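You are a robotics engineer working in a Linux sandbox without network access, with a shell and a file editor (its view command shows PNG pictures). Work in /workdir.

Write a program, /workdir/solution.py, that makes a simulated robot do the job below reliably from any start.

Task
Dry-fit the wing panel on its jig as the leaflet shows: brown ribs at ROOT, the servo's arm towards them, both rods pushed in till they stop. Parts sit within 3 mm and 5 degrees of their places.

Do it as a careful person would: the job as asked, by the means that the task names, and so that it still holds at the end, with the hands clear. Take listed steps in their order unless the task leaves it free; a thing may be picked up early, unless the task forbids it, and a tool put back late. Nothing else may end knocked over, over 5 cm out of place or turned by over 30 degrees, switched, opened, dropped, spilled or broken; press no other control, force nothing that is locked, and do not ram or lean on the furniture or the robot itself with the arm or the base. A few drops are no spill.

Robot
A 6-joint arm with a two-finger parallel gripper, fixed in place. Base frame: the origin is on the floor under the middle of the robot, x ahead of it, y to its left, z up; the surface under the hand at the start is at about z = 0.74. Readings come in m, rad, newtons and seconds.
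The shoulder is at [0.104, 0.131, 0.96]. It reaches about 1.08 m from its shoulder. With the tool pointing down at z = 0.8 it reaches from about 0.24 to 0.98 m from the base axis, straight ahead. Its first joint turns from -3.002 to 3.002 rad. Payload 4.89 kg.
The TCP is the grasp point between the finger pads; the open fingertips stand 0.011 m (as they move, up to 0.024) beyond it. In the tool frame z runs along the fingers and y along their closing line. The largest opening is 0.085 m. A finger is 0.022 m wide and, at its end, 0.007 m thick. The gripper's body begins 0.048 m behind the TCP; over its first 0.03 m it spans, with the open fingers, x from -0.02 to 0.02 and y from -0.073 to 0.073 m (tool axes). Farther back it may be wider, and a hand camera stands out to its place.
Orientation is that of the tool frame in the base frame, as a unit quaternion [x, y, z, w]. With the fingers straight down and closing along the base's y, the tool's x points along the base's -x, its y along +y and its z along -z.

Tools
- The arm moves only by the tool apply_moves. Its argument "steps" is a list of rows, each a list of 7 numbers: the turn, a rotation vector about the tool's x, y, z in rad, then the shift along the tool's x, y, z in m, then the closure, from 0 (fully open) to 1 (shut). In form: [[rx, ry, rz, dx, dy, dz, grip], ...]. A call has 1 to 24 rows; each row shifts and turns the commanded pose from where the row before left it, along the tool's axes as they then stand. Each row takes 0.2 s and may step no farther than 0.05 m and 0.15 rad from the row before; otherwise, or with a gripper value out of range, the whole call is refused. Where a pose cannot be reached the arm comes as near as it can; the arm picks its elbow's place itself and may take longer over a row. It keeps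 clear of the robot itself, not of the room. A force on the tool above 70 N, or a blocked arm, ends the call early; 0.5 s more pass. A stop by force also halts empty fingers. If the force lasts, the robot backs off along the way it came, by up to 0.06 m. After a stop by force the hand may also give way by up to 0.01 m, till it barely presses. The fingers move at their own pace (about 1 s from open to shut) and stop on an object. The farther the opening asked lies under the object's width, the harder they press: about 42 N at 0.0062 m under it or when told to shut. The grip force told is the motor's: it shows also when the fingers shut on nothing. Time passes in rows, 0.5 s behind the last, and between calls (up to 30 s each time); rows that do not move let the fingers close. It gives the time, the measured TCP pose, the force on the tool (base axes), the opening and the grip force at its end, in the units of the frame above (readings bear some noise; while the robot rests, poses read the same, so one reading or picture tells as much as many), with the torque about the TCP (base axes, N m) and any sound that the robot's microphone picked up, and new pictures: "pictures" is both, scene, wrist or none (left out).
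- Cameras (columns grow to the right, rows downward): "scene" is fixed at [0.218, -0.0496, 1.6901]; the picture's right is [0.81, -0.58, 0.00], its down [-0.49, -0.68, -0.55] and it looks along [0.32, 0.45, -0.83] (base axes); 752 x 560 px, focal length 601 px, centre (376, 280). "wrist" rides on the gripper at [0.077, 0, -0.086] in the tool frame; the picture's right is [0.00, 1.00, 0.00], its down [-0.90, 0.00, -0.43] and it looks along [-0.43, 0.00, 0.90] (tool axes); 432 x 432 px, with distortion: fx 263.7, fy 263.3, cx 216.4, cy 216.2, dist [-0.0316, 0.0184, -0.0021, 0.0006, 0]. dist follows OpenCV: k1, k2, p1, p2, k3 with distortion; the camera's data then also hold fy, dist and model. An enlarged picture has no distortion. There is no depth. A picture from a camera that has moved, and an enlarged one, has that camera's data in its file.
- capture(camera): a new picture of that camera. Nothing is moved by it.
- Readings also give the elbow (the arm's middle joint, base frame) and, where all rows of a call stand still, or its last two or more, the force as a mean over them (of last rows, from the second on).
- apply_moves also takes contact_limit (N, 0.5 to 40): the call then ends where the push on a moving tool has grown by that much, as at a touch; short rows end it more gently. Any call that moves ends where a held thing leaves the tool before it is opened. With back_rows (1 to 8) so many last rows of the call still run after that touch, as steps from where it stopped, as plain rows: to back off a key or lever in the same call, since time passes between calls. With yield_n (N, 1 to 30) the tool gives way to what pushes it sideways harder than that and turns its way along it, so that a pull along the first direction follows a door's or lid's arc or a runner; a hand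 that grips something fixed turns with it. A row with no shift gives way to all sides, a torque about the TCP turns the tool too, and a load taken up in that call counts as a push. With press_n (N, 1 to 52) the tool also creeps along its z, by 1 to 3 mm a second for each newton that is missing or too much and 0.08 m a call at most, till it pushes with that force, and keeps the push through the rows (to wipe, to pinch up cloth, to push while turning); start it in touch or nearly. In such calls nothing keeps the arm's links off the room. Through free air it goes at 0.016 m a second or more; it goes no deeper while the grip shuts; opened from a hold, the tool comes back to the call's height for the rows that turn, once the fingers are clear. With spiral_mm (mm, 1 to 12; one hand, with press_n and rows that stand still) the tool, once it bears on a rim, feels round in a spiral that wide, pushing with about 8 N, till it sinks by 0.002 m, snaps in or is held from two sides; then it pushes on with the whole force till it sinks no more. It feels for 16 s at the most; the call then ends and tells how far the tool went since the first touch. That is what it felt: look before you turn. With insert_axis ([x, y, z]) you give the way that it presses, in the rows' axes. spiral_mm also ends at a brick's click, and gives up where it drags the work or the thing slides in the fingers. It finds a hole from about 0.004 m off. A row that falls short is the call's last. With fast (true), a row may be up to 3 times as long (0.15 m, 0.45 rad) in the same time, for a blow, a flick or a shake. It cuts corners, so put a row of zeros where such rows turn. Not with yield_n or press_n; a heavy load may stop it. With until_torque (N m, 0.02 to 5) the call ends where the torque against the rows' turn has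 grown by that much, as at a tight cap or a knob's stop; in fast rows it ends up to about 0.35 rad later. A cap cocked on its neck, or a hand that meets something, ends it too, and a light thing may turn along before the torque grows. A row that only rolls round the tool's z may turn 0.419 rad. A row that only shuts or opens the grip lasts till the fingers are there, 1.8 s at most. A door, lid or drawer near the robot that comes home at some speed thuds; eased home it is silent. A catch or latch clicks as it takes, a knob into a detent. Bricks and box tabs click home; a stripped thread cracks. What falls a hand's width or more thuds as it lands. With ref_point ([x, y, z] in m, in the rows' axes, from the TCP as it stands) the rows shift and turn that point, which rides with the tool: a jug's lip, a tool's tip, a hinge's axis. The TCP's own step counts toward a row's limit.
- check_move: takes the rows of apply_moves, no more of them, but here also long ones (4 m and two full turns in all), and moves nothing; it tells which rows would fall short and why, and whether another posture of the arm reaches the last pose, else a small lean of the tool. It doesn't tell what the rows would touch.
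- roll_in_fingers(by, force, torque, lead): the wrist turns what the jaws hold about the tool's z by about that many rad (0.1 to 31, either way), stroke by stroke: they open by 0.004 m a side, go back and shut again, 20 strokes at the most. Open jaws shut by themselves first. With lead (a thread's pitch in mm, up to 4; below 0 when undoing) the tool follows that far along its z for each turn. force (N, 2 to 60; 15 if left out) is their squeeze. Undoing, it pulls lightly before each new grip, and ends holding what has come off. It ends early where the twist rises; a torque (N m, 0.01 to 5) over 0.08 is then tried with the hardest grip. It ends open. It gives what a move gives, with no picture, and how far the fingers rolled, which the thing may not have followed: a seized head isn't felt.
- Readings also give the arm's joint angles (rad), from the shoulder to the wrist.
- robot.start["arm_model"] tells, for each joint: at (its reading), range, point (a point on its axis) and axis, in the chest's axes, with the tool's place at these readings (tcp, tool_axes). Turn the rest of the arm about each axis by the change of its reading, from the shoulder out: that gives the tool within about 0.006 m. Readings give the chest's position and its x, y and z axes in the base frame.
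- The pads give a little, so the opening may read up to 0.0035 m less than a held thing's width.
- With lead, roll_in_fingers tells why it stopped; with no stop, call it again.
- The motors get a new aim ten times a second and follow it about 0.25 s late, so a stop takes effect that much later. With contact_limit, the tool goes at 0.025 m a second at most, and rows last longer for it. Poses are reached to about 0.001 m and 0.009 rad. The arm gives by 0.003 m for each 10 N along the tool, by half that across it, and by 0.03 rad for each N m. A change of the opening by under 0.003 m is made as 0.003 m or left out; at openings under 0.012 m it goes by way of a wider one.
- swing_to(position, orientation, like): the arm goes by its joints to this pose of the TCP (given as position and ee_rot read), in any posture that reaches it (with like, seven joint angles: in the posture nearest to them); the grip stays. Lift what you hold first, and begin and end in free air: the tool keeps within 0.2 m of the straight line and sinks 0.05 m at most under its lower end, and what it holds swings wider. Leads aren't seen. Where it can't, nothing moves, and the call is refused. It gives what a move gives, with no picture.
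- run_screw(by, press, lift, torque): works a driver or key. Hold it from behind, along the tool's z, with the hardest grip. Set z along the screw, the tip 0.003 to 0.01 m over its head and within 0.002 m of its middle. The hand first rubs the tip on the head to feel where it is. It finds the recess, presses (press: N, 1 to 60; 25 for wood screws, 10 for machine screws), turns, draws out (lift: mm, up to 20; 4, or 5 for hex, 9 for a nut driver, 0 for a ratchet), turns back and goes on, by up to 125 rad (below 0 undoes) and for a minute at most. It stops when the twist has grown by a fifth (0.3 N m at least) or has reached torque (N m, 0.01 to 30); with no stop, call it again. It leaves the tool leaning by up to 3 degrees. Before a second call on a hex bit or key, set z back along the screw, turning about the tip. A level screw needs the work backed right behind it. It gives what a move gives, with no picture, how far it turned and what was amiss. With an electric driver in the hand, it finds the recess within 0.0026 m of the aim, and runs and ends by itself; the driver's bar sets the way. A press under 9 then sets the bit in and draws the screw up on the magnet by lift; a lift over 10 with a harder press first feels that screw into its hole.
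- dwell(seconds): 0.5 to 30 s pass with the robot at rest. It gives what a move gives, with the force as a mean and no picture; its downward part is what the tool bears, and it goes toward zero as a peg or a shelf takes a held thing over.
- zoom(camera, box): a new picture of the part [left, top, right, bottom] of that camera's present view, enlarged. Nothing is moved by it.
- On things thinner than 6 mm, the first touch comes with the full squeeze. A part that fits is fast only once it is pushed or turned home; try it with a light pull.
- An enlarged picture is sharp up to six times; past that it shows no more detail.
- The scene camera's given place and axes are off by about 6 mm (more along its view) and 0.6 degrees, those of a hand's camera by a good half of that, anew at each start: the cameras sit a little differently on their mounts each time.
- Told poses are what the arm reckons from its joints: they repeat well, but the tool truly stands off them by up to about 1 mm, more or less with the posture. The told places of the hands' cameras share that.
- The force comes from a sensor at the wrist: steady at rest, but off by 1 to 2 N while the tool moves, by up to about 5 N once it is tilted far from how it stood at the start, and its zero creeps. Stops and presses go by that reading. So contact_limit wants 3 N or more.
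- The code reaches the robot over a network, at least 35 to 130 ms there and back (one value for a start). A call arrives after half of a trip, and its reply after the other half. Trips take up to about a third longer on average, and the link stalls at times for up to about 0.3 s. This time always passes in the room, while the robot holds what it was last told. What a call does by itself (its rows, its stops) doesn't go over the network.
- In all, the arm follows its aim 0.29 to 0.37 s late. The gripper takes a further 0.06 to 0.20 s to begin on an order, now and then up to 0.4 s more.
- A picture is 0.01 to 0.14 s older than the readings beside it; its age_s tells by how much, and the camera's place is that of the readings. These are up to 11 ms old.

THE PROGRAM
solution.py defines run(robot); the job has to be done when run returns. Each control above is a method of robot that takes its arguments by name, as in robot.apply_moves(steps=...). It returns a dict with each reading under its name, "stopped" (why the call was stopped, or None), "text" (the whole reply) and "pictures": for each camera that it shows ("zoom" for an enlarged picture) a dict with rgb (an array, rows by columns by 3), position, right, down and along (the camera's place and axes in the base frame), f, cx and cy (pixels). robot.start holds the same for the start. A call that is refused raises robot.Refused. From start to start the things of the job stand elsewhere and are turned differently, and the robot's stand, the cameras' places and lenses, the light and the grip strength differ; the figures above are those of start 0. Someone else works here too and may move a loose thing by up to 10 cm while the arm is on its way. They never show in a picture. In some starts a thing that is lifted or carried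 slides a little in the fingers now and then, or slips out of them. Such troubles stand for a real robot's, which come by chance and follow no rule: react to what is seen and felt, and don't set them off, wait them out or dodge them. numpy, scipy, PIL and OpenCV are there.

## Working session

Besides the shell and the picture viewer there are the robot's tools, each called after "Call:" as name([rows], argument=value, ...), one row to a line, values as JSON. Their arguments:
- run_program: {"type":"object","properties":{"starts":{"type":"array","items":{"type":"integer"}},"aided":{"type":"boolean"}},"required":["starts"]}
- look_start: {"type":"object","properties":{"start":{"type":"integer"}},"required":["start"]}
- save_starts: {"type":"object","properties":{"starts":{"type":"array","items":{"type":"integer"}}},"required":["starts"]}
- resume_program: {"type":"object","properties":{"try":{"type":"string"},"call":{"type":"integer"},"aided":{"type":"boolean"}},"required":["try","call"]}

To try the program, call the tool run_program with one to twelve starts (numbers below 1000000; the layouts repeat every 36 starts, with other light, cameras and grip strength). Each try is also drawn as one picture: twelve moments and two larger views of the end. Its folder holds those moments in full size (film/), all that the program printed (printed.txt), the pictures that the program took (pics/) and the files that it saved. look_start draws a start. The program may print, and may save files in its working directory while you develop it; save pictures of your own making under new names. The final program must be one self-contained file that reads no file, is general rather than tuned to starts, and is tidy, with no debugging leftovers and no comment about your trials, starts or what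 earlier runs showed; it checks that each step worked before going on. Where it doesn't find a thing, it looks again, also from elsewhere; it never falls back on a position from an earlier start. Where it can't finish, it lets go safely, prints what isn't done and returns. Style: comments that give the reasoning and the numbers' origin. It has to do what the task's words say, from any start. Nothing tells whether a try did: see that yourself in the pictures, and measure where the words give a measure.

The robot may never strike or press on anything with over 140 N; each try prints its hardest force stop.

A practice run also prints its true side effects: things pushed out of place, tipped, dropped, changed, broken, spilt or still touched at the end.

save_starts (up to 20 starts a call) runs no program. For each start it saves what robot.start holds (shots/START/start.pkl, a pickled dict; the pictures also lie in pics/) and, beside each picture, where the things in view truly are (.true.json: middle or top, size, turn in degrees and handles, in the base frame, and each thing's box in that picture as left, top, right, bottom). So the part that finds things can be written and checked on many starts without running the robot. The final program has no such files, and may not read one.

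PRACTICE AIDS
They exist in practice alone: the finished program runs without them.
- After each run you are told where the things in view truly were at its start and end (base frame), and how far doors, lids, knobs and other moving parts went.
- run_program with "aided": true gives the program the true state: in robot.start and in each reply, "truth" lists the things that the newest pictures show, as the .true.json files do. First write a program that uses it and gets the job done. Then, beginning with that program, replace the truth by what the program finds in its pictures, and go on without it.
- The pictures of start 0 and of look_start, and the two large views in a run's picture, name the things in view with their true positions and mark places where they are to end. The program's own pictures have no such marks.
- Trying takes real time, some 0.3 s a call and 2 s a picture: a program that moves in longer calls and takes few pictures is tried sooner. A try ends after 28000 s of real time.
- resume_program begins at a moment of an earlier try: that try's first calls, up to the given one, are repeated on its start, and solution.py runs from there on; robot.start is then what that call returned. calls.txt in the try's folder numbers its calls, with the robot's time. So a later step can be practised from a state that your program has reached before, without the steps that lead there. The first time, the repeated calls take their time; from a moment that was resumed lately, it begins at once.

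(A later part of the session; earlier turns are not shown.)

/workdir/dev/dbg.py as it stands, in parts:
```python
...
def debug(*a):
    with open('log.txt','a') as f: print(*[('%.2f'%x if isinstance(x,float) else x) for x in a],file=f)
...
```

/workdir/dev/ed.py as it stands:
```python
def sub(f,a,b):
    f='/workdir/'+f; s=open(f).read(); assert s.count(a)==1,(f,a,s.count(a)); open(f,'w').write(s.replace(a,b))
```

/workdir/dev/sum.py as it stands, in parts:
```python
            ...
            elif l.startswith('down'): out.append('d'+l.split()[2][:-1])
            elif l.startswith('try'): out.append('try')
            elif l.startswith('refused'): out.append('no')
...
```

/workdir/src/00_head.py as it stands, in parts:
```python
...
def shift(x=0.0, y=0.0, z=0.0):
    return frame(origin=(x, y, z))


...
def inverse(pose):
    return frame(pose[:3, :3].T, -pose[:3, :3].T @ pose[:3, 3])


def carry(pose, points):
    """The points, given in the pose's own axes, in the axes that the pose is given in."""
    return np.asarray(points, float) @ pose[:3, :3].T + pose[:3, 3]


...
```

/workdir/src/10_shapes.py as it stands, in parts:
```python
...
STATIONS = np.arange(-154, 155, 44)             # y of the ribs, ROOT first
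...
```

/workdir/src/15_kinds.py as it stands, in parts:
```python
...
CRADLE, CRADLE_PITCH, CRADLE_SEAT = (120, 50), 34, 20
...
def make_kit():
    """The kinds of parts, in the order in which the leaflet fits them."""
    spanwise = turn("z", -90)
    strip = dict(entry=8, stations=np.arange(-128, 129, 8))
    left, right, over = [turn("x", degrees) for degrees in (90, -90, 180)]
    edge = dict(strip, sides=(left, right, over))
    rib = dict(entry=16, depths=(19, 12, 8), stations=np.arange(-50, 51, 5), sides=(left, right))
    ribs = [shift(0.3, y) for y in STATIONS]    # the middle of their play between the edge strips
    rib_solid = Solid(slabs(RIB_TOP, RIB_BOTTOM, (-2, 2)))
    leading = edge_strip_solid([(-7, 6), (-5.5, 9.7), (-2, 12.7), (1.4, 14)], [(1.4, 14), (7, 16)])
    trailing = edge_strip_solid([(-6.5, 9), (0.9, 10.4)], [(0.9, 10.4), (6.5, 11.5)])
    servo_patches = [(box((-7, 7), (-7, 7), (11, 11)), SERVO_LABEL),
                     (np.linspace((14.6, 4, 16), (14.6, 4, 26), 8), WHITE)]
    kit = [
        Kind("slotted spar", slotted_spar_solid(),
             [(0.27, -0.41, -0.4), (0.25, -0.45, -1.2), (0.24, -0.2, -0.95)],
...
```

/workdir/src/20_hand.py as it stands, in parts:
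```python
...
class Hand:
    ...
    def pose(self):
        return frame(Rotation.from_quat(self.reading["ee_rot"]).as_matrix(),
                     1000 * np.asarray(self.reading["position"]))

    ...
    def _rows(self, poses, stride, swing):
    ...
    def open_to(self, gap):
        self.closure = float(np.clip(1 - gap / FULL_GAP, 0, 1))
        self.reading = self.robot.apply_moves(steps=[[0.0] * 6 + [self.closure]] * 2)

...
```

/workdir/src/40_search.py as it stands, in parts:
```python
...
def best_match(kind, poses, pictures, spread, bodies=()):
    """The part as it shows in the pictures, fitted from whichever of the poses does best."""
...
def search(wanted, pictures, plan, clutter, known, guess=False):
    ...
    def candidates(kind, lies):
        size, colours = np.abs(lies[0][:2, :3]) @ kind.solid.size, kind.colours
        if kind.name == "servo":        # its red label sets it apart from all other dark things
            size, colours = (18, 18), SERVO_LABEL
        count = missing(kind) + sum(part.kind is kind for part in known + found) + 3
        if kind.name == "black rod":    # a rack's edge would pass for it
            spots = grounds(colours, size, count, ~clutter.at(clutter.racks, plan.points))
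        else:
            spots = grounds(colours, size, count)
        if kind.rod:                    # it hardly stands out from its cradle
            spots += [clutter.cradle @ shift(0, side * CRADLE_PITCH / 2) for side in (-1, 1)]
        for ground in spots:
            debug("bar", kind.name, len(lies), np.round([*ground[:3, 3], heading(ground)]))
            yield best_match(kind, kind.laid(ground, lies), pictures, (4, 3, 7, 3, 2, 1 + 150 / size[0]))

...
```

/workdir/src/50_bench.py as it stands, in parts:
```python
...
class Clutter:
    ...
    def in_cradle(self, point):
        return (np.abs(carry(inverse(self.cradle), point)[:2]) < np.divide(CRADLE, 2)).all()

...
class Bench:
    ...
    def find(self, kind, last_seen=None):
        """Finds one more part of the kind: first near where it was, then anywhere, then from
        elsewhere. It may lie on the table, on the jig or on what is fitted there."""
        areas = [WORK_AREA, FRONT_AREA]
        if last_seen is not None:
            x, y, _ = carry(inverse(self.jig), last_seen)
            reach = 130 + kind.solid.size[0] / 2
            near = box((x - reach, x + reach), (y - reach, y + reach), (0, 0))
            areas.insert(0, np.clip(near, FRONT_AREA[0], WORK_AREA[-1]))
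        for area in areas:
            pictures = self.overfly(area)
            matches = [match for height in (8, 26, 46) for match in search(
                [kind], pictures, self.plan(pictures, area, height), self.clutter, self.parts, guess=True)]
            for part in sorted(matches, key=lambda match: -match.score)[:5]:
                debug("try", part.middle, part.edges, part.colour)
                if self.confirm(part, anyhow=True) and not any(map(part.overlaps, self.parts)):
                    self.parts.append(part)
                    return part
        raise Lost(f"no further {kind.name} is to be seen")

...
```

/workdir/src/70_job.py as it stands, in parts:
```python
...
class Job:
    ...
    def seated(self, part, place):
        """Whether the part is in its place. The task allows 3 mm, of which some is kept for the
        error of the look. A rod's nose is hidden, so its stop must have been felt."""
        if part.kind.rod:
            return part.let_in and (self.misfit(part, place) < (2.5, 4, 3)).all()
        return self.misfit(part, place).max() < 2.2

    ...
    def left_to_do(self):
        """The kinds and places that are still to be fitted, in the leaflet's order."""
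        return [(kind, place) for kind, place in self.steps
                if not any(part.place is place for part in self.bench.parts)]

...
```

View /workdir/runs/032_start53/film.png

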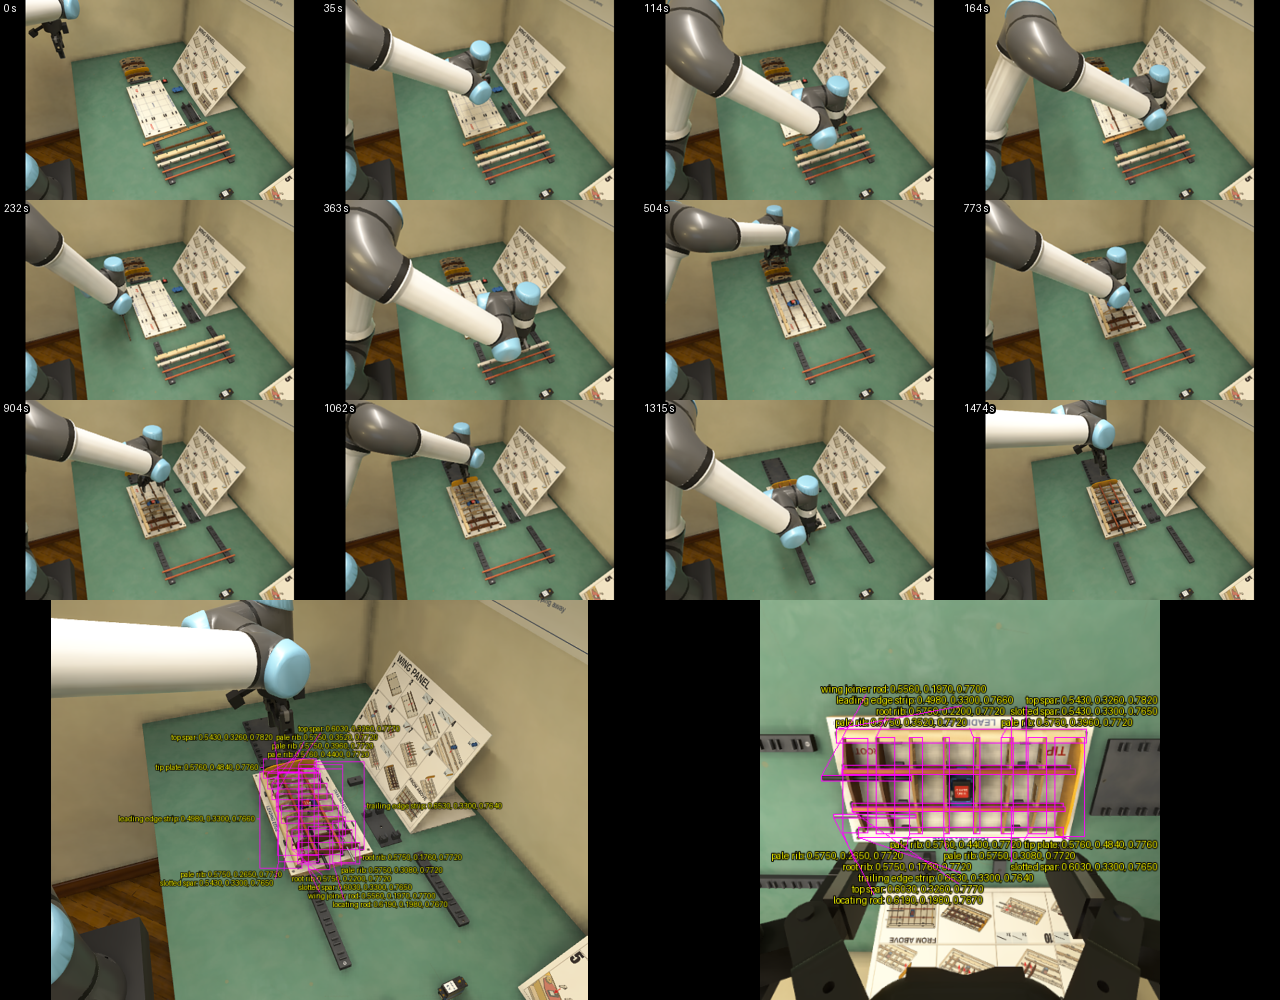

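```bash
cd /workdir; awk '/^===== black/,/^seen/' runs/032_start36/log.txt | grep -v '^match\|^bar'; grep -h '^rest' runs/032*/log.txt | head -40; grep -h '^seen' runs/032*/log.txt | grep 'wing joi\|locating'
```

```text
===== black rod 725
rest [745.89 322.67 769.63] 0.06 [745.28 324.22 764.07] 0.08
refused [745.28 324.22 764.07] 0.11 0.7435814 0.02
try [743.33 326.03 773.5 ] 0.37 0.89952326
rest [749.73 324.1  761.13] 0.10 [749.94 326.61 764.06] 0.06
refused [749.73 324.1  761.13] 0.17 0.58280516 0.12
try [743.33 326.03 773.5 ] 0.37 0.89952326
rest [750.15 324.86 760.6 ] 0.10 [749.9  327.21 764.06] 0.06
refused [750.15 324.86 760.6 ] 0.17 0.55562985 0.15
try [743.33 326.03 773.5 ] 0.37 0.89952326
rest [746.15 322.8  769.37] 0.07 [745.4  324.29 764.06] 0.07
refused [745.4  324.29 764.06] 0.10 0.7495057 0.02
try [710.45 326.09 772.28] 0.29 0.9216906
rest [712.58 321.82 772.8 ] 0.20 [717.46 324.75 764.1 ] 0.29
rest [717.44 325.23 762.17] 0.40 [717.63 324.69 764.07] 0.31
seen 759 [ 143.  -105.4    5.9] h89 tilt 0 0.32 0.9728607 mis 161.1 TRUE wing joi [-0.63  0.31 -0.07] yaw -90.0 tilt 7
rest [745.89 322.67 769.63] 0.06 [745.28 324.22 764.07] 0.08
rest [749.73 324.1  761.13] 0.10 [749.94 326.61 764.06] 0.06
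rest [750.15 324.86 760.6 ] 0.10 [749.9  327.21 764.06] 0.06
rest [746.15 322.8  769.37] 0.07 [745.4  324.29 764.06] 0.07
rest [712.58 321.82 772.8 ] 0.20 [717.46 324.75 764.1 ] 0.29
rest [717.44 325.23 762.17] 0.40 [717.63 324.69 764.07] 0.31
rest [750.99 325.18 761.49] 0.30 [751.02 324.68 763.08] 0.29
rest [712.18 275.92 763.85] 0.14 [717.56 275.19 763.81] 0.28
rest [751.41 276.12 761.46] 0.32 [751.25 275.07 762.79] 0.28
rest [712.21 272.21 765.31] 0.16 [717.26 274.39 763.65] 0.32
rest [751.39 275.24 761.68] 0.41 [751.27 274.43 762.58] 0.33
rest [712.86 228.73 772.27] 0.22 [717.94 225.55 764.09] 0.31
rest [717.83 226.14 762.44] 0.41 [718.   225.56 764.11] 0.32
rest [751.74 226.6  761.66] 0.35 [751.74 225.57 763.07] 0.31
seen 759 [ 143.  -105.4    5.9] h89 tilt 0 0.32 0.9728607 mis 161.1 TRUE wing joi [-0.63  0.31 -0.07] yaw -90.0 tilt 7
seen 791 [ -18.2 -130.6   11.6] h89 tilt 1 0.47 0.79518235 mis 2.4 TRUE wing joi [ 0.51 -1.31  0.29] yaw -90.0 tilt 9
seen 795 [ 176.4 -105.4    4.9] h90 tilt 0 0.33 0.8958505 mis 131.4 TRUE locating [-0.02  0.32 -0.08] yaw -90.0 tilt 7
seen 829 [  45.  -130.4    8.6] h90 tilt 0 0.39 0.7197809 mis 2.6 TRUE locating [ 0.29 -1.63  0.31] yaw -90.0 tilt 9
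seen 626 [ 142.8 -105.2    6.1] h89 tilt 0 0.30 0.92919654 mis 160.9 TRUE wing joi [-0.56 -0.19  0.19] yaw -90.0 tilt 7
seen 656 [ -18.1 -130.2   12. ] h89 tilt 0 0.38 0.68632114 mis 2.8 TRUE wing joi [ 0.33 -2.29  0.26] yaw -90.0 tilt 9
seen 660 [ 176.5 -105.2    5. ] h89 tilt 0 0.32 0.88919353 mis 131.5 TRUE locating [-0.25 -0.07  0.21] yaw -90.0 tilt 7
seen 691 [  45.  -130.4    8.6] h-90 tilt 0 0.38 0.68297815 mis 2.6 TRUE locating [ 0.32 -1.99  0.67] yaw 90.0 tilt 9
seen 862 [ 142.7 -105.2    6.2] h89 tilt 0 0.34 0.961597 mis 160.9 TRUE wing joi [-0.26  0.61  0.35] yaw -90.0 tilt 7
seen 894 [ -18.2 -131.9   11.5] h89 tilt 0 0.50 0.77991474 mis 1.8 TRUE wing joi [-0.28  0.15  0.75] yaw -90.0 tilt 9
seen 898 [ 176.8 -105.2    5.1] h89 tilt 0 0.38 0.88498414 mis 131.9 TRUE locating [-0.27  0.57  0.42] yaw -90.0 tilt 7
seen 929 [  44.7 -130.6    8.5] h-89 tilt 0 0.43 0.6988704 mis 2.4 TRUE locating [-0.22 -1.06  0.88] yaw 90.0 tilt 9
seen 818 [ 143.  -105.     6.2] h89 tilt 0 0.34 0.95423913 mis 161.0 TRUE wing joi [-1.   -0.56 -0.11] yaw -90.0 tilt 7
seen 851 [ -18.2 -131.8   11.9] h-90 tilt 0 0.48 0.7910565 mis 1.3 TRUE wing joi [-0.82 -1.    0.18] yaw 90.0 tilt 9
seen 855 [ 176.7 -104.9    5.2] h89 tilt 0 0.35 0.89654434 mis 132.0 TRUE locating [-0.74 -0.57 -0.07] yaw -90.0 tilt 7
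seen 890 [  44.7 -130.5    8.4] h-90 tilt 0 0.39 0.71144617 mis 2.5 TRUE locating [-0.66 -2.24  0.65] yaw 90.0 tilt 9
```

```bash
cd /workdir; cat > /tmp/e4.py <<'E'
import sys; sys.path.insert(0,'dev')
from ed import sub
sub('src/15_kinds.py','shift(0.3, y) for y in STATIONS]','shift(0.1, y) for y in STATIONS]')
sub('src/70_job.py','< (2.5, 4, 3)).all()','< (2.5, 5, 3)).all()')
sub('src/40_search.py','''        if kind.rod:                    # it hardly stands out from its cradle
            spots += [clutter.cradle @ shift(0, side * CRADLE_PITCH / 2) for side in (-1, 1)]
        for ground in spots:
''','''        if kind.rod:                    # it hardly stands out from its cradle, whose edges do
            spots = [spot for spot in spots if not clutter.in_cradle(spot[:3, 3])
                     or abs(spot[:3, 0] @ clutter.cradle[:3, 1]) > 0.15]
            for side in (-1, 1):
                seat = clutter.cradle @ shift(0, side * CRADLE_PITCH / 2)
                yield best_match(kind, [seat], pictures, (4, 3, 0.3, 0.1, 0.1, 2))
        for ground in spots:
''')
sub('src/50_bench.py','''            for part in sorted(matches, key=lambda match: -match.score)[:5]:
                debug("try", part.middle, part.edges, part.colour)
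''','''            matches.sort(key=lambda match: -match.score)
            distinct = [match for k, match in enumerate(matches) if all(
                np.linalg.norm(match.middle - better.middle) > 6 for better in matches[:k])]
            for part in distinct[:6]:
                debug("try", part.middle, part.edges, part.colour)
''')
open('dev/drop.py','w').write('''
DROP_P=float(open('/workdir/dev/drop.txt').read().split()[0]); DROP_SALT=int(open('/workdir/dev/drop.txt').read().split()[1]); DROP_KINDS=open('/workdir/dev/drop.txt').read().split()[2:]
_carry=Job.carry_to
def carry_drop(self,pose):
    if not hasattr(self,'rng'): self.rng=np.random.default_rng([DROP_SALT,int(abs(self.bench.jig[0,3])*1000)]); self.dropped=set()
    hand=self.hand; part=self.part; key=(part.kind.name,len(self.left_to_do()))
    on_jig=np.abs(carry(inverse(self.bench.jig),carry(pose,part.kind.solid.middle))[0])<100
    p=1 if any(k in part.kind.name.replace(' ','_') for k in DROP_KINDS) else DROP_P
    if key in self.dropped or not on_jig: return _carry(self,pose)
    self.dropped.add(key)
    if self.rng.random()>p: return _carry(self,pose)
    move=hand.move
    def cut(*poses,**o):
        rows=hand._rows(poses,40,0.14); k=int(self.rng.integers(1,min(len(rows),22)+1)); hand.move=move
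        hand.robot.apply_moves(steps=rows[:k]+[[0.0]*6+[1.0]]); hand.open_to(hand.gap+14); hand.reading=hand.robot.dwell(seconds=1); hand.aim=hand.pose
        hand.move(shift(z=12)@hand.aim); hand.open_to(0)
        debug('DROP',carry(inverse(self.bench.jig),hand.pose[:3,3]).round()); return 'dropped'
    hand.move=cut
    return _carry(self,pose)
Job.carry_to=carry_drop
''')
sub('dev/sum.py',"            elif l.startswith('try')","            elif l.startswith('STOP') and ('left the' in l or 'dropped' in l): pass\n            elif 'not between' in l: out.append('!lost')\n            elif l.startswith('try')")
E
python3 /tmp/e4.py; echo "0.4 1 tray servo" > dev/drop.txt; dev/build.sh dev/dbg.py dev/drop.py
```

```text
(no output)
```

Call:
run_program(starts=[39,40,41,44], aided=true)

```text
start 39: the program ran to its end; ended at 934 s after 539 calls; force stops 0; side effects: none; picture: runs/033_start39/film.png
truly, at the start (base frame, m): tip plate middle [0.569, 0.721, 0.766], turned -90.0 degrees; pale rib middle [0.569, 0.866, 0.762], turned -90.0 degrees; pale rib middle [0.569, 0.837, 0.762], turned -90.0 degrees; pale rib middle [0.569, 0.779, 0.762], turned -90.0 degrees; pale rib middle [0.569, 0.75, 0.762], turned -90.0 degrees; pale rib middle [0.569, 0.663, 0.762], turned -90.0 degrees; root rib middle [0.569, 0.808, 0.762], turned -90.0 degrees; root rib middle [0.569, 0.692, 0.762], turned -90.0 degrees; slotted spar middle [0.603, 0.217, 0.755], turned -174.0 degrees; slotted spar middle [0.644, 0.167, 0.759], turned 0.0 degrees; leading edge strip middle [0.644, 0.136, 0.76], turned 0.0 degrees; trailing edge strip middle [0.644, 0.105, 0.758], turned 0.0 degrees; top spar middle [0.644, 0.074, 0.755], turned 0.0 degrees; top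 spar middle [0.491, -0.011, 0.743], turned -168.0 degrees; wing joiner rod middle [0.717, 0.325, 0.764], turned -90.0 degrees; locating rod middle [0.751, 0.325, 0.763], turned -90.0 degrees
truly, at the end (base frame, m): tip plate middle [0.569, 0.721, 0.766], turned -90.0 degrees; pale rib middle [0.569, 0.866, 0.762], turned -90.0 degrees; pale rib middle [0.569, 0.837, 0.762], turned -90.0 degrees; pale rib middle [0.569, 0.779, 0.762], turned -90.0 degrees; pale rib middle [0.569, 0.75, 0.762], turned -90.0 degrees; pale rib middle [0.569, 0.663, 0.762], turned -90.0 degrees; root rib middle [0.569, 0.808, 0.762], turned -90.0 degrees; root rib middle [0.569, 0.692, 0.762], turned -90.0 degrees; slotted spar middle [0.543, 0.43, 0.765], turned -90.0 degrees; slotted spar middle [0.603, 0.43, 0.765], turned 90.0 degrees; leading edge strip middle [0.498, 0.43, 0.766], turned -90.0 degrees; trailing edge strip middle [0.652, 0.43, 0.764], turned -90.0 degrees; top spar middle [0.644, 0.074, 0.755], turned 0.0 degrees; top spar middle [0.491, -0.011, 0.743], turned -168.0 degrees; wing joiner rod middle [0.717, 0.325, 0.764], turned -90.0 degrees; locating rod middle [0.751, 0.325, 0.763], turned -90.0 degrees
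Trying again: the slotted spar is not between the fingers.
Trying again: the servo tray is not between the fingers.
Trying again: the servo is no longer where it was.
Trying again: the servo is not between the fingers.
Trying again: there is no room for the fingers round the servo.
Trying again: the fingers shut on nothing at the servo.
Stopped: no further servo is to be seen. Not fitted: servo, brown rib, brown rib, pale rib, pale rib, pale rib, pale rib, pale rib, tip plate, top spar, top spar, black rod, steel rod.

start 40: the program ran to its end; ended at 1089 s after 668 calls; force stops 0; side effects: none; picture: runs/033_start40/film.png
truly, at the start (base frame, m): tip plate middle [0.569, 0.571, 0.766], turned -90.0 degrees; pale rib middle [0.569, 0.716, 0.762], turned -90.0 degrees; pale rib middle [0.569, 0.687, 0.762], turned -90.0 degrees; pale rib middle [0.569, 0.629, 0.762], turned -90.0 degrees; pale rib middle [0.569, 0.6, 0.762], turned -90.0 degrees; pale rib middle [0.569, 0.513, 0.762], turned -90.0 degrees; root rib middle [0.569, 0.658, 0.762], turned -90.0 degrees; root rib middle [0.569, 0.542, 0.762], turned -90.0 degrees; slotted spar middle [0.644, 0.048, 0.759], turned 0.0 degrees; slotted spar middle [0.507, 0.09, 0.747], turned -178.0 degrees; leading edge strip middle [0.644, -0.014, 0.76], turned 0.0 degrees; trailing edge strip middle [0.644, -0.045, 0.758], turned 0.0 degrees; top spar middle [0.591, -0.163, 0.743], turned -171.0 degrees; top spar middle [0.573, -0.109, 0.752], turned -2.0 degrees; wing joiner rod middle [0.717, 0.175, 0.764], turned -90.0 degrees; locating rod middle [0.751, 0.175, 0.763], turned -90.0 degrees
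truly, at the end (base frame, m): tip plate middle [0.569, 0.571, 0.766], turned -90.0 degrees; pale rib middle [0.569, 0.716, 0.762], turned -90.0 degrees; pale rib middle [0.569, 0.69, 0.762], turned -90.0 degrees; pale rib middle [0.569, 0.629, 0.762], turned -90.0 degrees; pale rib middle [0.569, 0.6, 0.762], turned -90.0 degrees; pale rib middle [0.569, 0.513, 0.762], turned -90.0 degrees; root rib middle [0.57, 0.673, 0.762], turned -94.0 degrees; root rib middle [0.576, 0.126, 0.772], turned -90.0 degrees; slotted spar middle [0.603, 0.28, 0.765], turned 90.0 degrees; slotted spar middle [0.543, 0.28, 0.765], turned -90.0 degrees; leading edge strip middle [0.498, 0.28, 0.766], turned -90.0 degrees; trailing edge strip middle [0.653, 0.28, 0.764], turned -90.0 degrees; top spar middle [0.591, -0.163, 0.743], turned -171.0 degrees; top spar middle [0.573, -0.109, 0.752], turned -2.0 degrees; wing joiner rod middle [0.717, 0.175, 0.764], turned -90.0 degrees; locating rod middle [0.751, 0.175, 0.763], turned -90.0 degrees
Trying again: the slotted spar is not between the fingers.
Trying again: the servo tray is not between the fingers.
Trying again: the servo is not between the fingers.
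Trying again: the brown rib is not between the fingers.
Stopped: no further brown rib is to be seen. Not fitted: brown rib, pale rib, pale rib, pale rib, pale rib, pale rib, tip plate, top spar, top spar, black rod, steel rod.

start 41: the program ran to its end; ended at 1449 s after 886 calls; force stops 0; side effects: none; picture: runs/033_start41/film.png
truly, at the start (base frame, m): tip plate middle [0.569, 0.672, 0.766], turned -90.0 degrees; pale rib middle [0.569, 0.817, 0.762], turned -90.0 degrees; pale rib middle [0.569, 0.788, 0.762], turned -90.0 degrees; pale rib middle [0.569, 0.73, 0.762], turned -90.0 degrees; pale rib middle [0.569, 0.701, 0.762], turned -90.0 degrees; pale rib middle [0.569, 0.614, 0.762], turned -90.0 degrees; root rib middle [0.569, 0.759, 0.762], turned -90.0 degrees; root rib middle [0.569, 0.643, 0.762], turned -90.0 degrees; slotted spar middle [0.629, 0.162, 0.759], turned -1.0 degrees; slotted spar middle [0.644, 0.117, 0.759], turned 0.0 degrees; leading edge strip middle [0.644, 0.086, 0.76], turned 0.0 degrees; trailing edge strip middle [0.644, 0.055, 0.758], turned 0.0 degrees; top spar middle [0.617, 0.029, 0.755], turned -178.0 degrees; top spar middle [0.569, -0.054, 0.743], turned 166.0 degrees; wing joiner rod middle [0.717, 0.275, 0.764], turned -90.0 degrees; locating rod middle [0.751, 0.275, 0.763], turned -90.0 degrees
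truly, at the end (base frame, m): tip plate middle [0.569, 0.672, 0.766], turned -90.0 degrees; pale rib middle [0.569, 0.817, 0.762], turned -90.0 degrees; pale rib middle [0.577, 0.466, 0.775], turned 180.0 degrees; pale rib middle [0.575, 0.402, 0.772], turned -90.0 degrees; pale rib middle [0.576, 0.358, 0.772], turned -90.0 degrees; pale rib middle [0.576, 0.314, 0.772], turned -90.0 degrees; root rib middle [0.576, 0.27, 0.772], turned -90.0 degrees; root rib middle [0.576, 0.226, 0.772], turned -90.0 degrees; slotted spar middle [0.543, 0.38, 0.765], turned 90.0 degrees; slotted spar middle [0.603, 0.38, 0.765], turned 90.0 degrees; leading edge strip middle [0.498, 0.38, 0.766], turned -90.0 degrees; trailing edge strip middle [0.653, 0.38, 0.764], turned -90.0 degrees; top spar middle [0.617, 0.029, 0.755], turned -178.0 degrees; top spar middle [0.569, -0.054, 0.743], turned 166.0 degrees; wing joiner rod middle [0.717, 0.275, 0.764], turned -90.0 degrees; locating rod middle [0.751, 0.275, 0.763], turned -90.0 degrees
Trying again: the servo tray is not between the fingers.
Trying again: the servo is not between the fingers.
Trying again: the brown rib is not between the fingers.
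Trying again: the pale rib is not between the fingers.
Stopped: no further pale rib is to be seen. Not fitted: pale rib, pale rib, tip plate, top spar, top spar, black rod, steel rod.

start 44: the program ran to its end; ended at 967 s after 586 calls; force stops 0; side effects: none; picture: runs/033_start44/film.png
truly, at the start (base frame, m): tip plate middle [0.569, 0.622, 0.766], turned -90.0 degrees; pale rib middle [0.569, 0.767, 0.762], turned -90.0 degrees; pale rib middle [0.569, 0.738, 0.762], turned -90.0 degrees; pale rib middle [0.569, 0.68, 0.762], turned -90.0 degrees; pale rib middle [0.569, 0.651, 0.762], turned -90.0 degrees; pale rib middle [0.569, 0.564, 0.762], turned -90.0 degrees; root rib middle [0.569, 0.709, 0.762], turned -90.0 degrees; root rib middle [0.569, 0.593, 0.762], turned -90.0 degrees; slotted spar middle [0.798, 0.109, 0.758], turned -7.0 degrees; slotted spar middle [0.644, 0.067, 0.759], turned 0.0 degrees; leading edge strip middle [0.644, 0.036, 0.76], turned 0.0 degrees; trailing edge strip middle [0.644, 0.005, 0.758], turned 0.0 degrees; top spar middle [0.571, -0.054, 0.752], turned -177.0 degrees; top spar middle [0.569, -0.095, 0.743], turned -4.0 degrees; wing joiner rod middle [0.717, 0.225, 0.764], turned -90.0 degrees; locating rod middle [0.751, 0.225, 0.763], turned -90.0 degrees
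truly, at the end (base frame, m): tip plate middle [0.569, 0.622, 0.766], turned -90.0 degrees; pale rib middle [0.569, 0.767, 0.762], turned -90.0 degrees; pale rib middle [0.569, 0.738, 0.762], turned -90.0 degrees; pale rib middle [0.569, 0.68, 0.762], turned -90.0 degrees; pale rib middle [0.569, 0.651, 0.762], turned -90.0 degrees; pale rib middle [0.569, 0.564, 0.762], turned -90.0 degrees; root rib middle [0.569, 0.709, 0.762], turned -90.0 degrees; root rib middle [0.569, 0.593, 0.762], turned -90.0 degrees; slotted spar middle [0.603, 0.33, 0.765], turned 90.0 degrees; slotted spar middle [0.543, 0.33, 0.765], turned -90.0 degrees; leading edge strip middle [0.498, 0.33, 0.766], turned -90.0 degrees; trailing edge strip middle [0.652, 0.33, 0.764], turned -90.0 degrees; top spar middle [0.571, -0.054, 0.752], turned -177.0 degrees; top spar middle [0.569, -0.095, 0.743], turned -4.0 degrees; wing joiner rod middle [0.717, 0.225, 0.764], turned -90.0 degrees; locating rod middle [0.751, 0.225, 0.763], turned -90.0 degrees
Trying again: the slotted spar is not between the fingers.
Trying again: the leading edge strip is not between the fingers.
Trying again: the trailing edge strip is not between the fingers.
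Trying again: the servo tray is not between the fingers.
Trying again: the servo is not between the fingers.
Stopped: no further servo is to be seen. Not fitted: servo, brown rib, brown rib, pale rib, pale rib, pale rib, pale rib, pale rib, tip plate, top spar, top spar, black rod, steel rod.
```

```bash
cd /workdir; python3 dev/sum.py 033
```

```text
## 033_start39
= slotted spar 55
  62 (27 -213 -2) h6 t2 e0.60 m359.6: DROP [-16. -53.  75.] !lost try 
  99 (-25 -51 9) h-108 t88 e0.55 minf: topple None 7.60 
  125 (-164 -6 -10) h-89 t0 e0.63 m132.9: 
  131 (-164 -6 -10) h-89 t0 e0.61 m132.8: d0.6 
  162 (-31 0 6) h-89 t0 e0.58 m0.3:
= servo tray 263
  267 (164 69 0) h0 t0 e0.47 m166.0 ERR86: DROP [164.  70.  61.] !lost try 
  295 (162 71 0) h1 t0 e0.50 m165.0 ERR85: d0.3 
  320 (-2 0 14) h0 t1 e0.49 m0.5 ERR29:
= servo 320
  324 (175 140 -5) h-99 t0 e0.33 m180.3: 
  345 (176 140 -6) h-100 t0 e0.36 m180.4: ! servo is no longer where it was no try 
  370 (162 192 -5) h-101 t1 e0.32 m194.6: DROP [ 92. 113.  73.] !lost try 
  399 (118 121 -6) h-17 t1 e0.30 m133.7: !re is no room for the fingers round the servo 
  404 (118 121 -6) h-17 t1 e0.30 m133.8: !re is no room for the fingers round the servo try 
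  435 (113 116 32) h-179 t92 e0.22 minf: ! fingers shut on nothing at the servo no try no try no try no try no try no try no TROUBLE no further servo is to be seen
## 033_start40
= slotted spar 55
  61 (-69 -189 -11) h2 t0 e0.60 m346.0: DROP [ -68. -108.   67.] !lost try 
  97 (-38 -69 7) h54 t0 e0.59 m103.1: d0.4 
  126 (-32 0 6) h90 t0 e0.49 m0.6:
= slotted spar 126
  132 (67 -232 1) h0 t0 e0.62 m395.8: 
  144 (67 -232 0) h0 t0 e0.62 m395.9: d0.3 
  175 (27 0 7) h90 t0 e0.58 m0.4:
= servo tray 247
  251 (164 69 0) h-179 t0 e0.49 m166.4 ERR85: DROP [-2.  0. 61.] !lost try 
  280 (-2 0 14) h0 t0 e0.41 m0.8 ERR28:
= servo 280
  284 (157 228 -4) h130 t0 e0.29 m255.0: 
  304 (157 228 -4) h130 t1 e0.30 m255.1: DROP [135. 193.  80.] !lost try 
  333 (134 193 -4) h160 t0 e0.29 m213.6: !lost try 
  357 (119 130 -4) h82 t0 e0.32 m159.4: d1.2 
  388 (-2 -2 25) h-89 t1 e0.30 m1.2:
= brown rib 388
  393 (-4 262 5) h0 t0 e0.56 m416.4: 
  414 (-4 262 4) h0 t0 e0.59 m416.5: DROP [  -5. -116.  103.] !lost try no try no try 
  453 (0 -100 16) h1 t91 e0.50 minf: topple None 3.10 
  480 (-164 1 -4) h90 t0 e0.63 m241.1: 
  501 (-165 1 -4) h90 t0 e0.65 m241.3: d-0.7 
  525 (0 -153 13) h0 t0 e0.51 m0.4:
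= brown rib 525
  531 (-4 378 4) h0 t0 e0.62 m488.5: DROP [-10. 378.  96.] !lost try try no try try no try no try try no try TROUBLE no further brown rib is to be seen
## 033_start41
= servo tray 202
  206 (163 70 0) h0 t0 e0.54 m165.6 ERR85: DROP [131.  56.  62.] !lost try 
  235 (130 54 2) h179 t3 e0.56 m132.4 ERR54: d0.3 
  260 (-1 0 14) h-179 t0 e0.46 m0.5 ERR29:
= servo 260
  265 (132 167 -5) h-3 t1 e0.37 m182.5: DROP [130. 168.  72.] !lost try 
  293 (131 167 -5) h-4 t2 e0.37 m181.5: d3.8 d-0.1 
  322 (-1 0 25) h-90 t0 e0.35 m1.1:
= brown rib 322
  327 (-6 262 3) h0 t0 e0.62 m416.5: 
  348 (-6 262 3) h0 t0 e0.62 m416.6: DROP [-11. 187. 103.] !lost try no try 
  382 (-5 186 -4) h0 t0 e0.61 m340.8: d0.9 
  410 (0 -154 14) h0 t0 e0.52 m0.4:
= brown rib 410
  416 (-6 378 3) h0 t0 e0.59 m488.5: 
  431 (-6 378 3) h0 t0 e0.60 m488.6: !lost try 
  456 (-6 378 3) h0 t0 e0.54 m488.3: 
  471 (-6 378 3) h0 t0 e0.58 m488.4: d0.3 
  499 (1 -110 14) h0 t0 e0.47 m0.5:
= pale rib 528
  534 (-5 320 3) h0 t0 e0.57 m342.4: DROP [-39. 207. 107.] !lost try 
  564 (-2 206 -4) h0 t0 e0.66 m228.4: d-0.0 
  588 (1 -21 14) h0 t0 e0.45 m0.5:
= pale rib 588
  594 (-6 349 3) h0 t0 e0.58 m327.3: 
  624 (-6 349 3) h0 t0 e0.58 m327.7: DROP [-38. 204. 106.] !lost try 
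  654 (-2 203 -4) h0 t0 e0.60 m181.7: d0.7 
  684 (0 22 14) h0 t0 e0.46 m0.5:
= pale rib 684
  690 (-6 407 3) h0 t0 e0.58 m341.4: 
  725 (-6 407 3) h0 t0 e0.61 m341.5: DROP [-21. 103. 101.] !lost try no try no try no try no try no try no try no try no try no try no try no try no try no try no try no try no TROUBLE no further pale rib is to be seen
## 033_start44
= slotted spar 55
  61 (69 -263 0) h0 t0 e0.55 m427.3: DROP [  18. -132.   71.] !lost try 
  97 (10 -132 6) h-132 t43 e0.62 minf: 
  117 (-163 0 -15) h-88 t87 e0.61 minf: 
  123 (-163 0 -15) h-87 t87 e0.58 minf: topple None 4.10 
  151 (-165 0 -10) h-90 t0 e0.59 m133.8: d0.2 
  178 (-31 0 7) h-90 t0 e0.53 m0.4:
= leading edge strip 210
  216 (69 -294 1) h0 t0 e0.50 m458.3: DROP [-53. -50.  65.] !lost try 
  252 (-61 -51 16) h-72 t11 e0.45 minf: d1.8 d1.9 
  290 (-76 0 8) h-90 t0 e0.36 m0.2:
= trailing edge strip 290
  296 (69 -325 0) h179 t0 e0.59 m489.4: 
  320 (69 -325 0) h179 t0 e0.57 m489.6: DROP [  69. -325.   67.] !lost try 
  353 (69 -325 0) h179 t0 e0.59 m488.9: 
  377 (69 -325 0) h179 t0 e0.62 m489.1: d0.2 
  402 (77 0 5) h89 t0 e0.29 m0.3:
= servo tray 402
  406 (163 70 0) h0 t0 e0.51 m165.7 ERR87: DROP [32. 14. 62.] !lost try 
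  435 (33 14 17) h179 t24 e0.44 minf ERR14: d0.7 
  458 (-1 0 14) h179 t0 e0.45 m0.4 ERR28:
= servo 458
  463 (154 154 -5) h136 t0 e0.32 m179.3: 
  484 (154 154 -5) h136 t0 e0.28 m179.5: DROP [-1. -0. 72.] !lost try try try no try no TROUBLE no further servo is to be seen
```

```bash
cd /workdir && ls && wc -l src/*.py dev/*.py && cat dev/build.sh && cat dev/drop.txt
```

```text
__pycache__
dev
pics
runs
shots
solution.py
src
start0
    83 src/00_head.py
   196 src/10_shapes.py
   188 src/15_kinds.py
   203 src/20_hand.py
   195 src/30_fit.py
   212 src/40_search.py
   345 src/50_bench.py
    98 src/60_grip.py
   495 src/70_job.py
    15 dev/ba0.py
    85 dev/ba1.py
    66 dev/dbg.py
    20 dev/drop.py
     2 dev/ed.py
    60 dev/lib0.py
    30 dev/meas.py
    27 dev/meas2.py
    25 dev/mk_bench.py
    10 dev/mont.py
    30 dev/o_bench.py
    23 dev/o_col.py
     6 dev/o_jig.py
    12 dev/o_ov.py
    19 dev/o_rod.py
    14 dev/o_search.py
    24 dev/o_servo.py
    16 dev/o_slide.py
    48 dev/off.py
    13 dev/reach.py
    17 dev/ribs.py
    24 dev/sum.py
     5 dev/t_base.py
    13 dev/t_look.py
    21 dev/t_noise.py
    11 dev/t_reach.py
    10 dev/t_roll.py
     6 dev/t_scene.py
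    23 dev/t_survey.py
  2690 total
#!/bin/bash
# build.sh [extra files...]: concatenates src/*.py (+ extras) into solution.py
cd /workdir; cat src/[0-9]*.py "$@" > solution.py; python3 -m py_compile solution.py
0.4 1 tray servo
```

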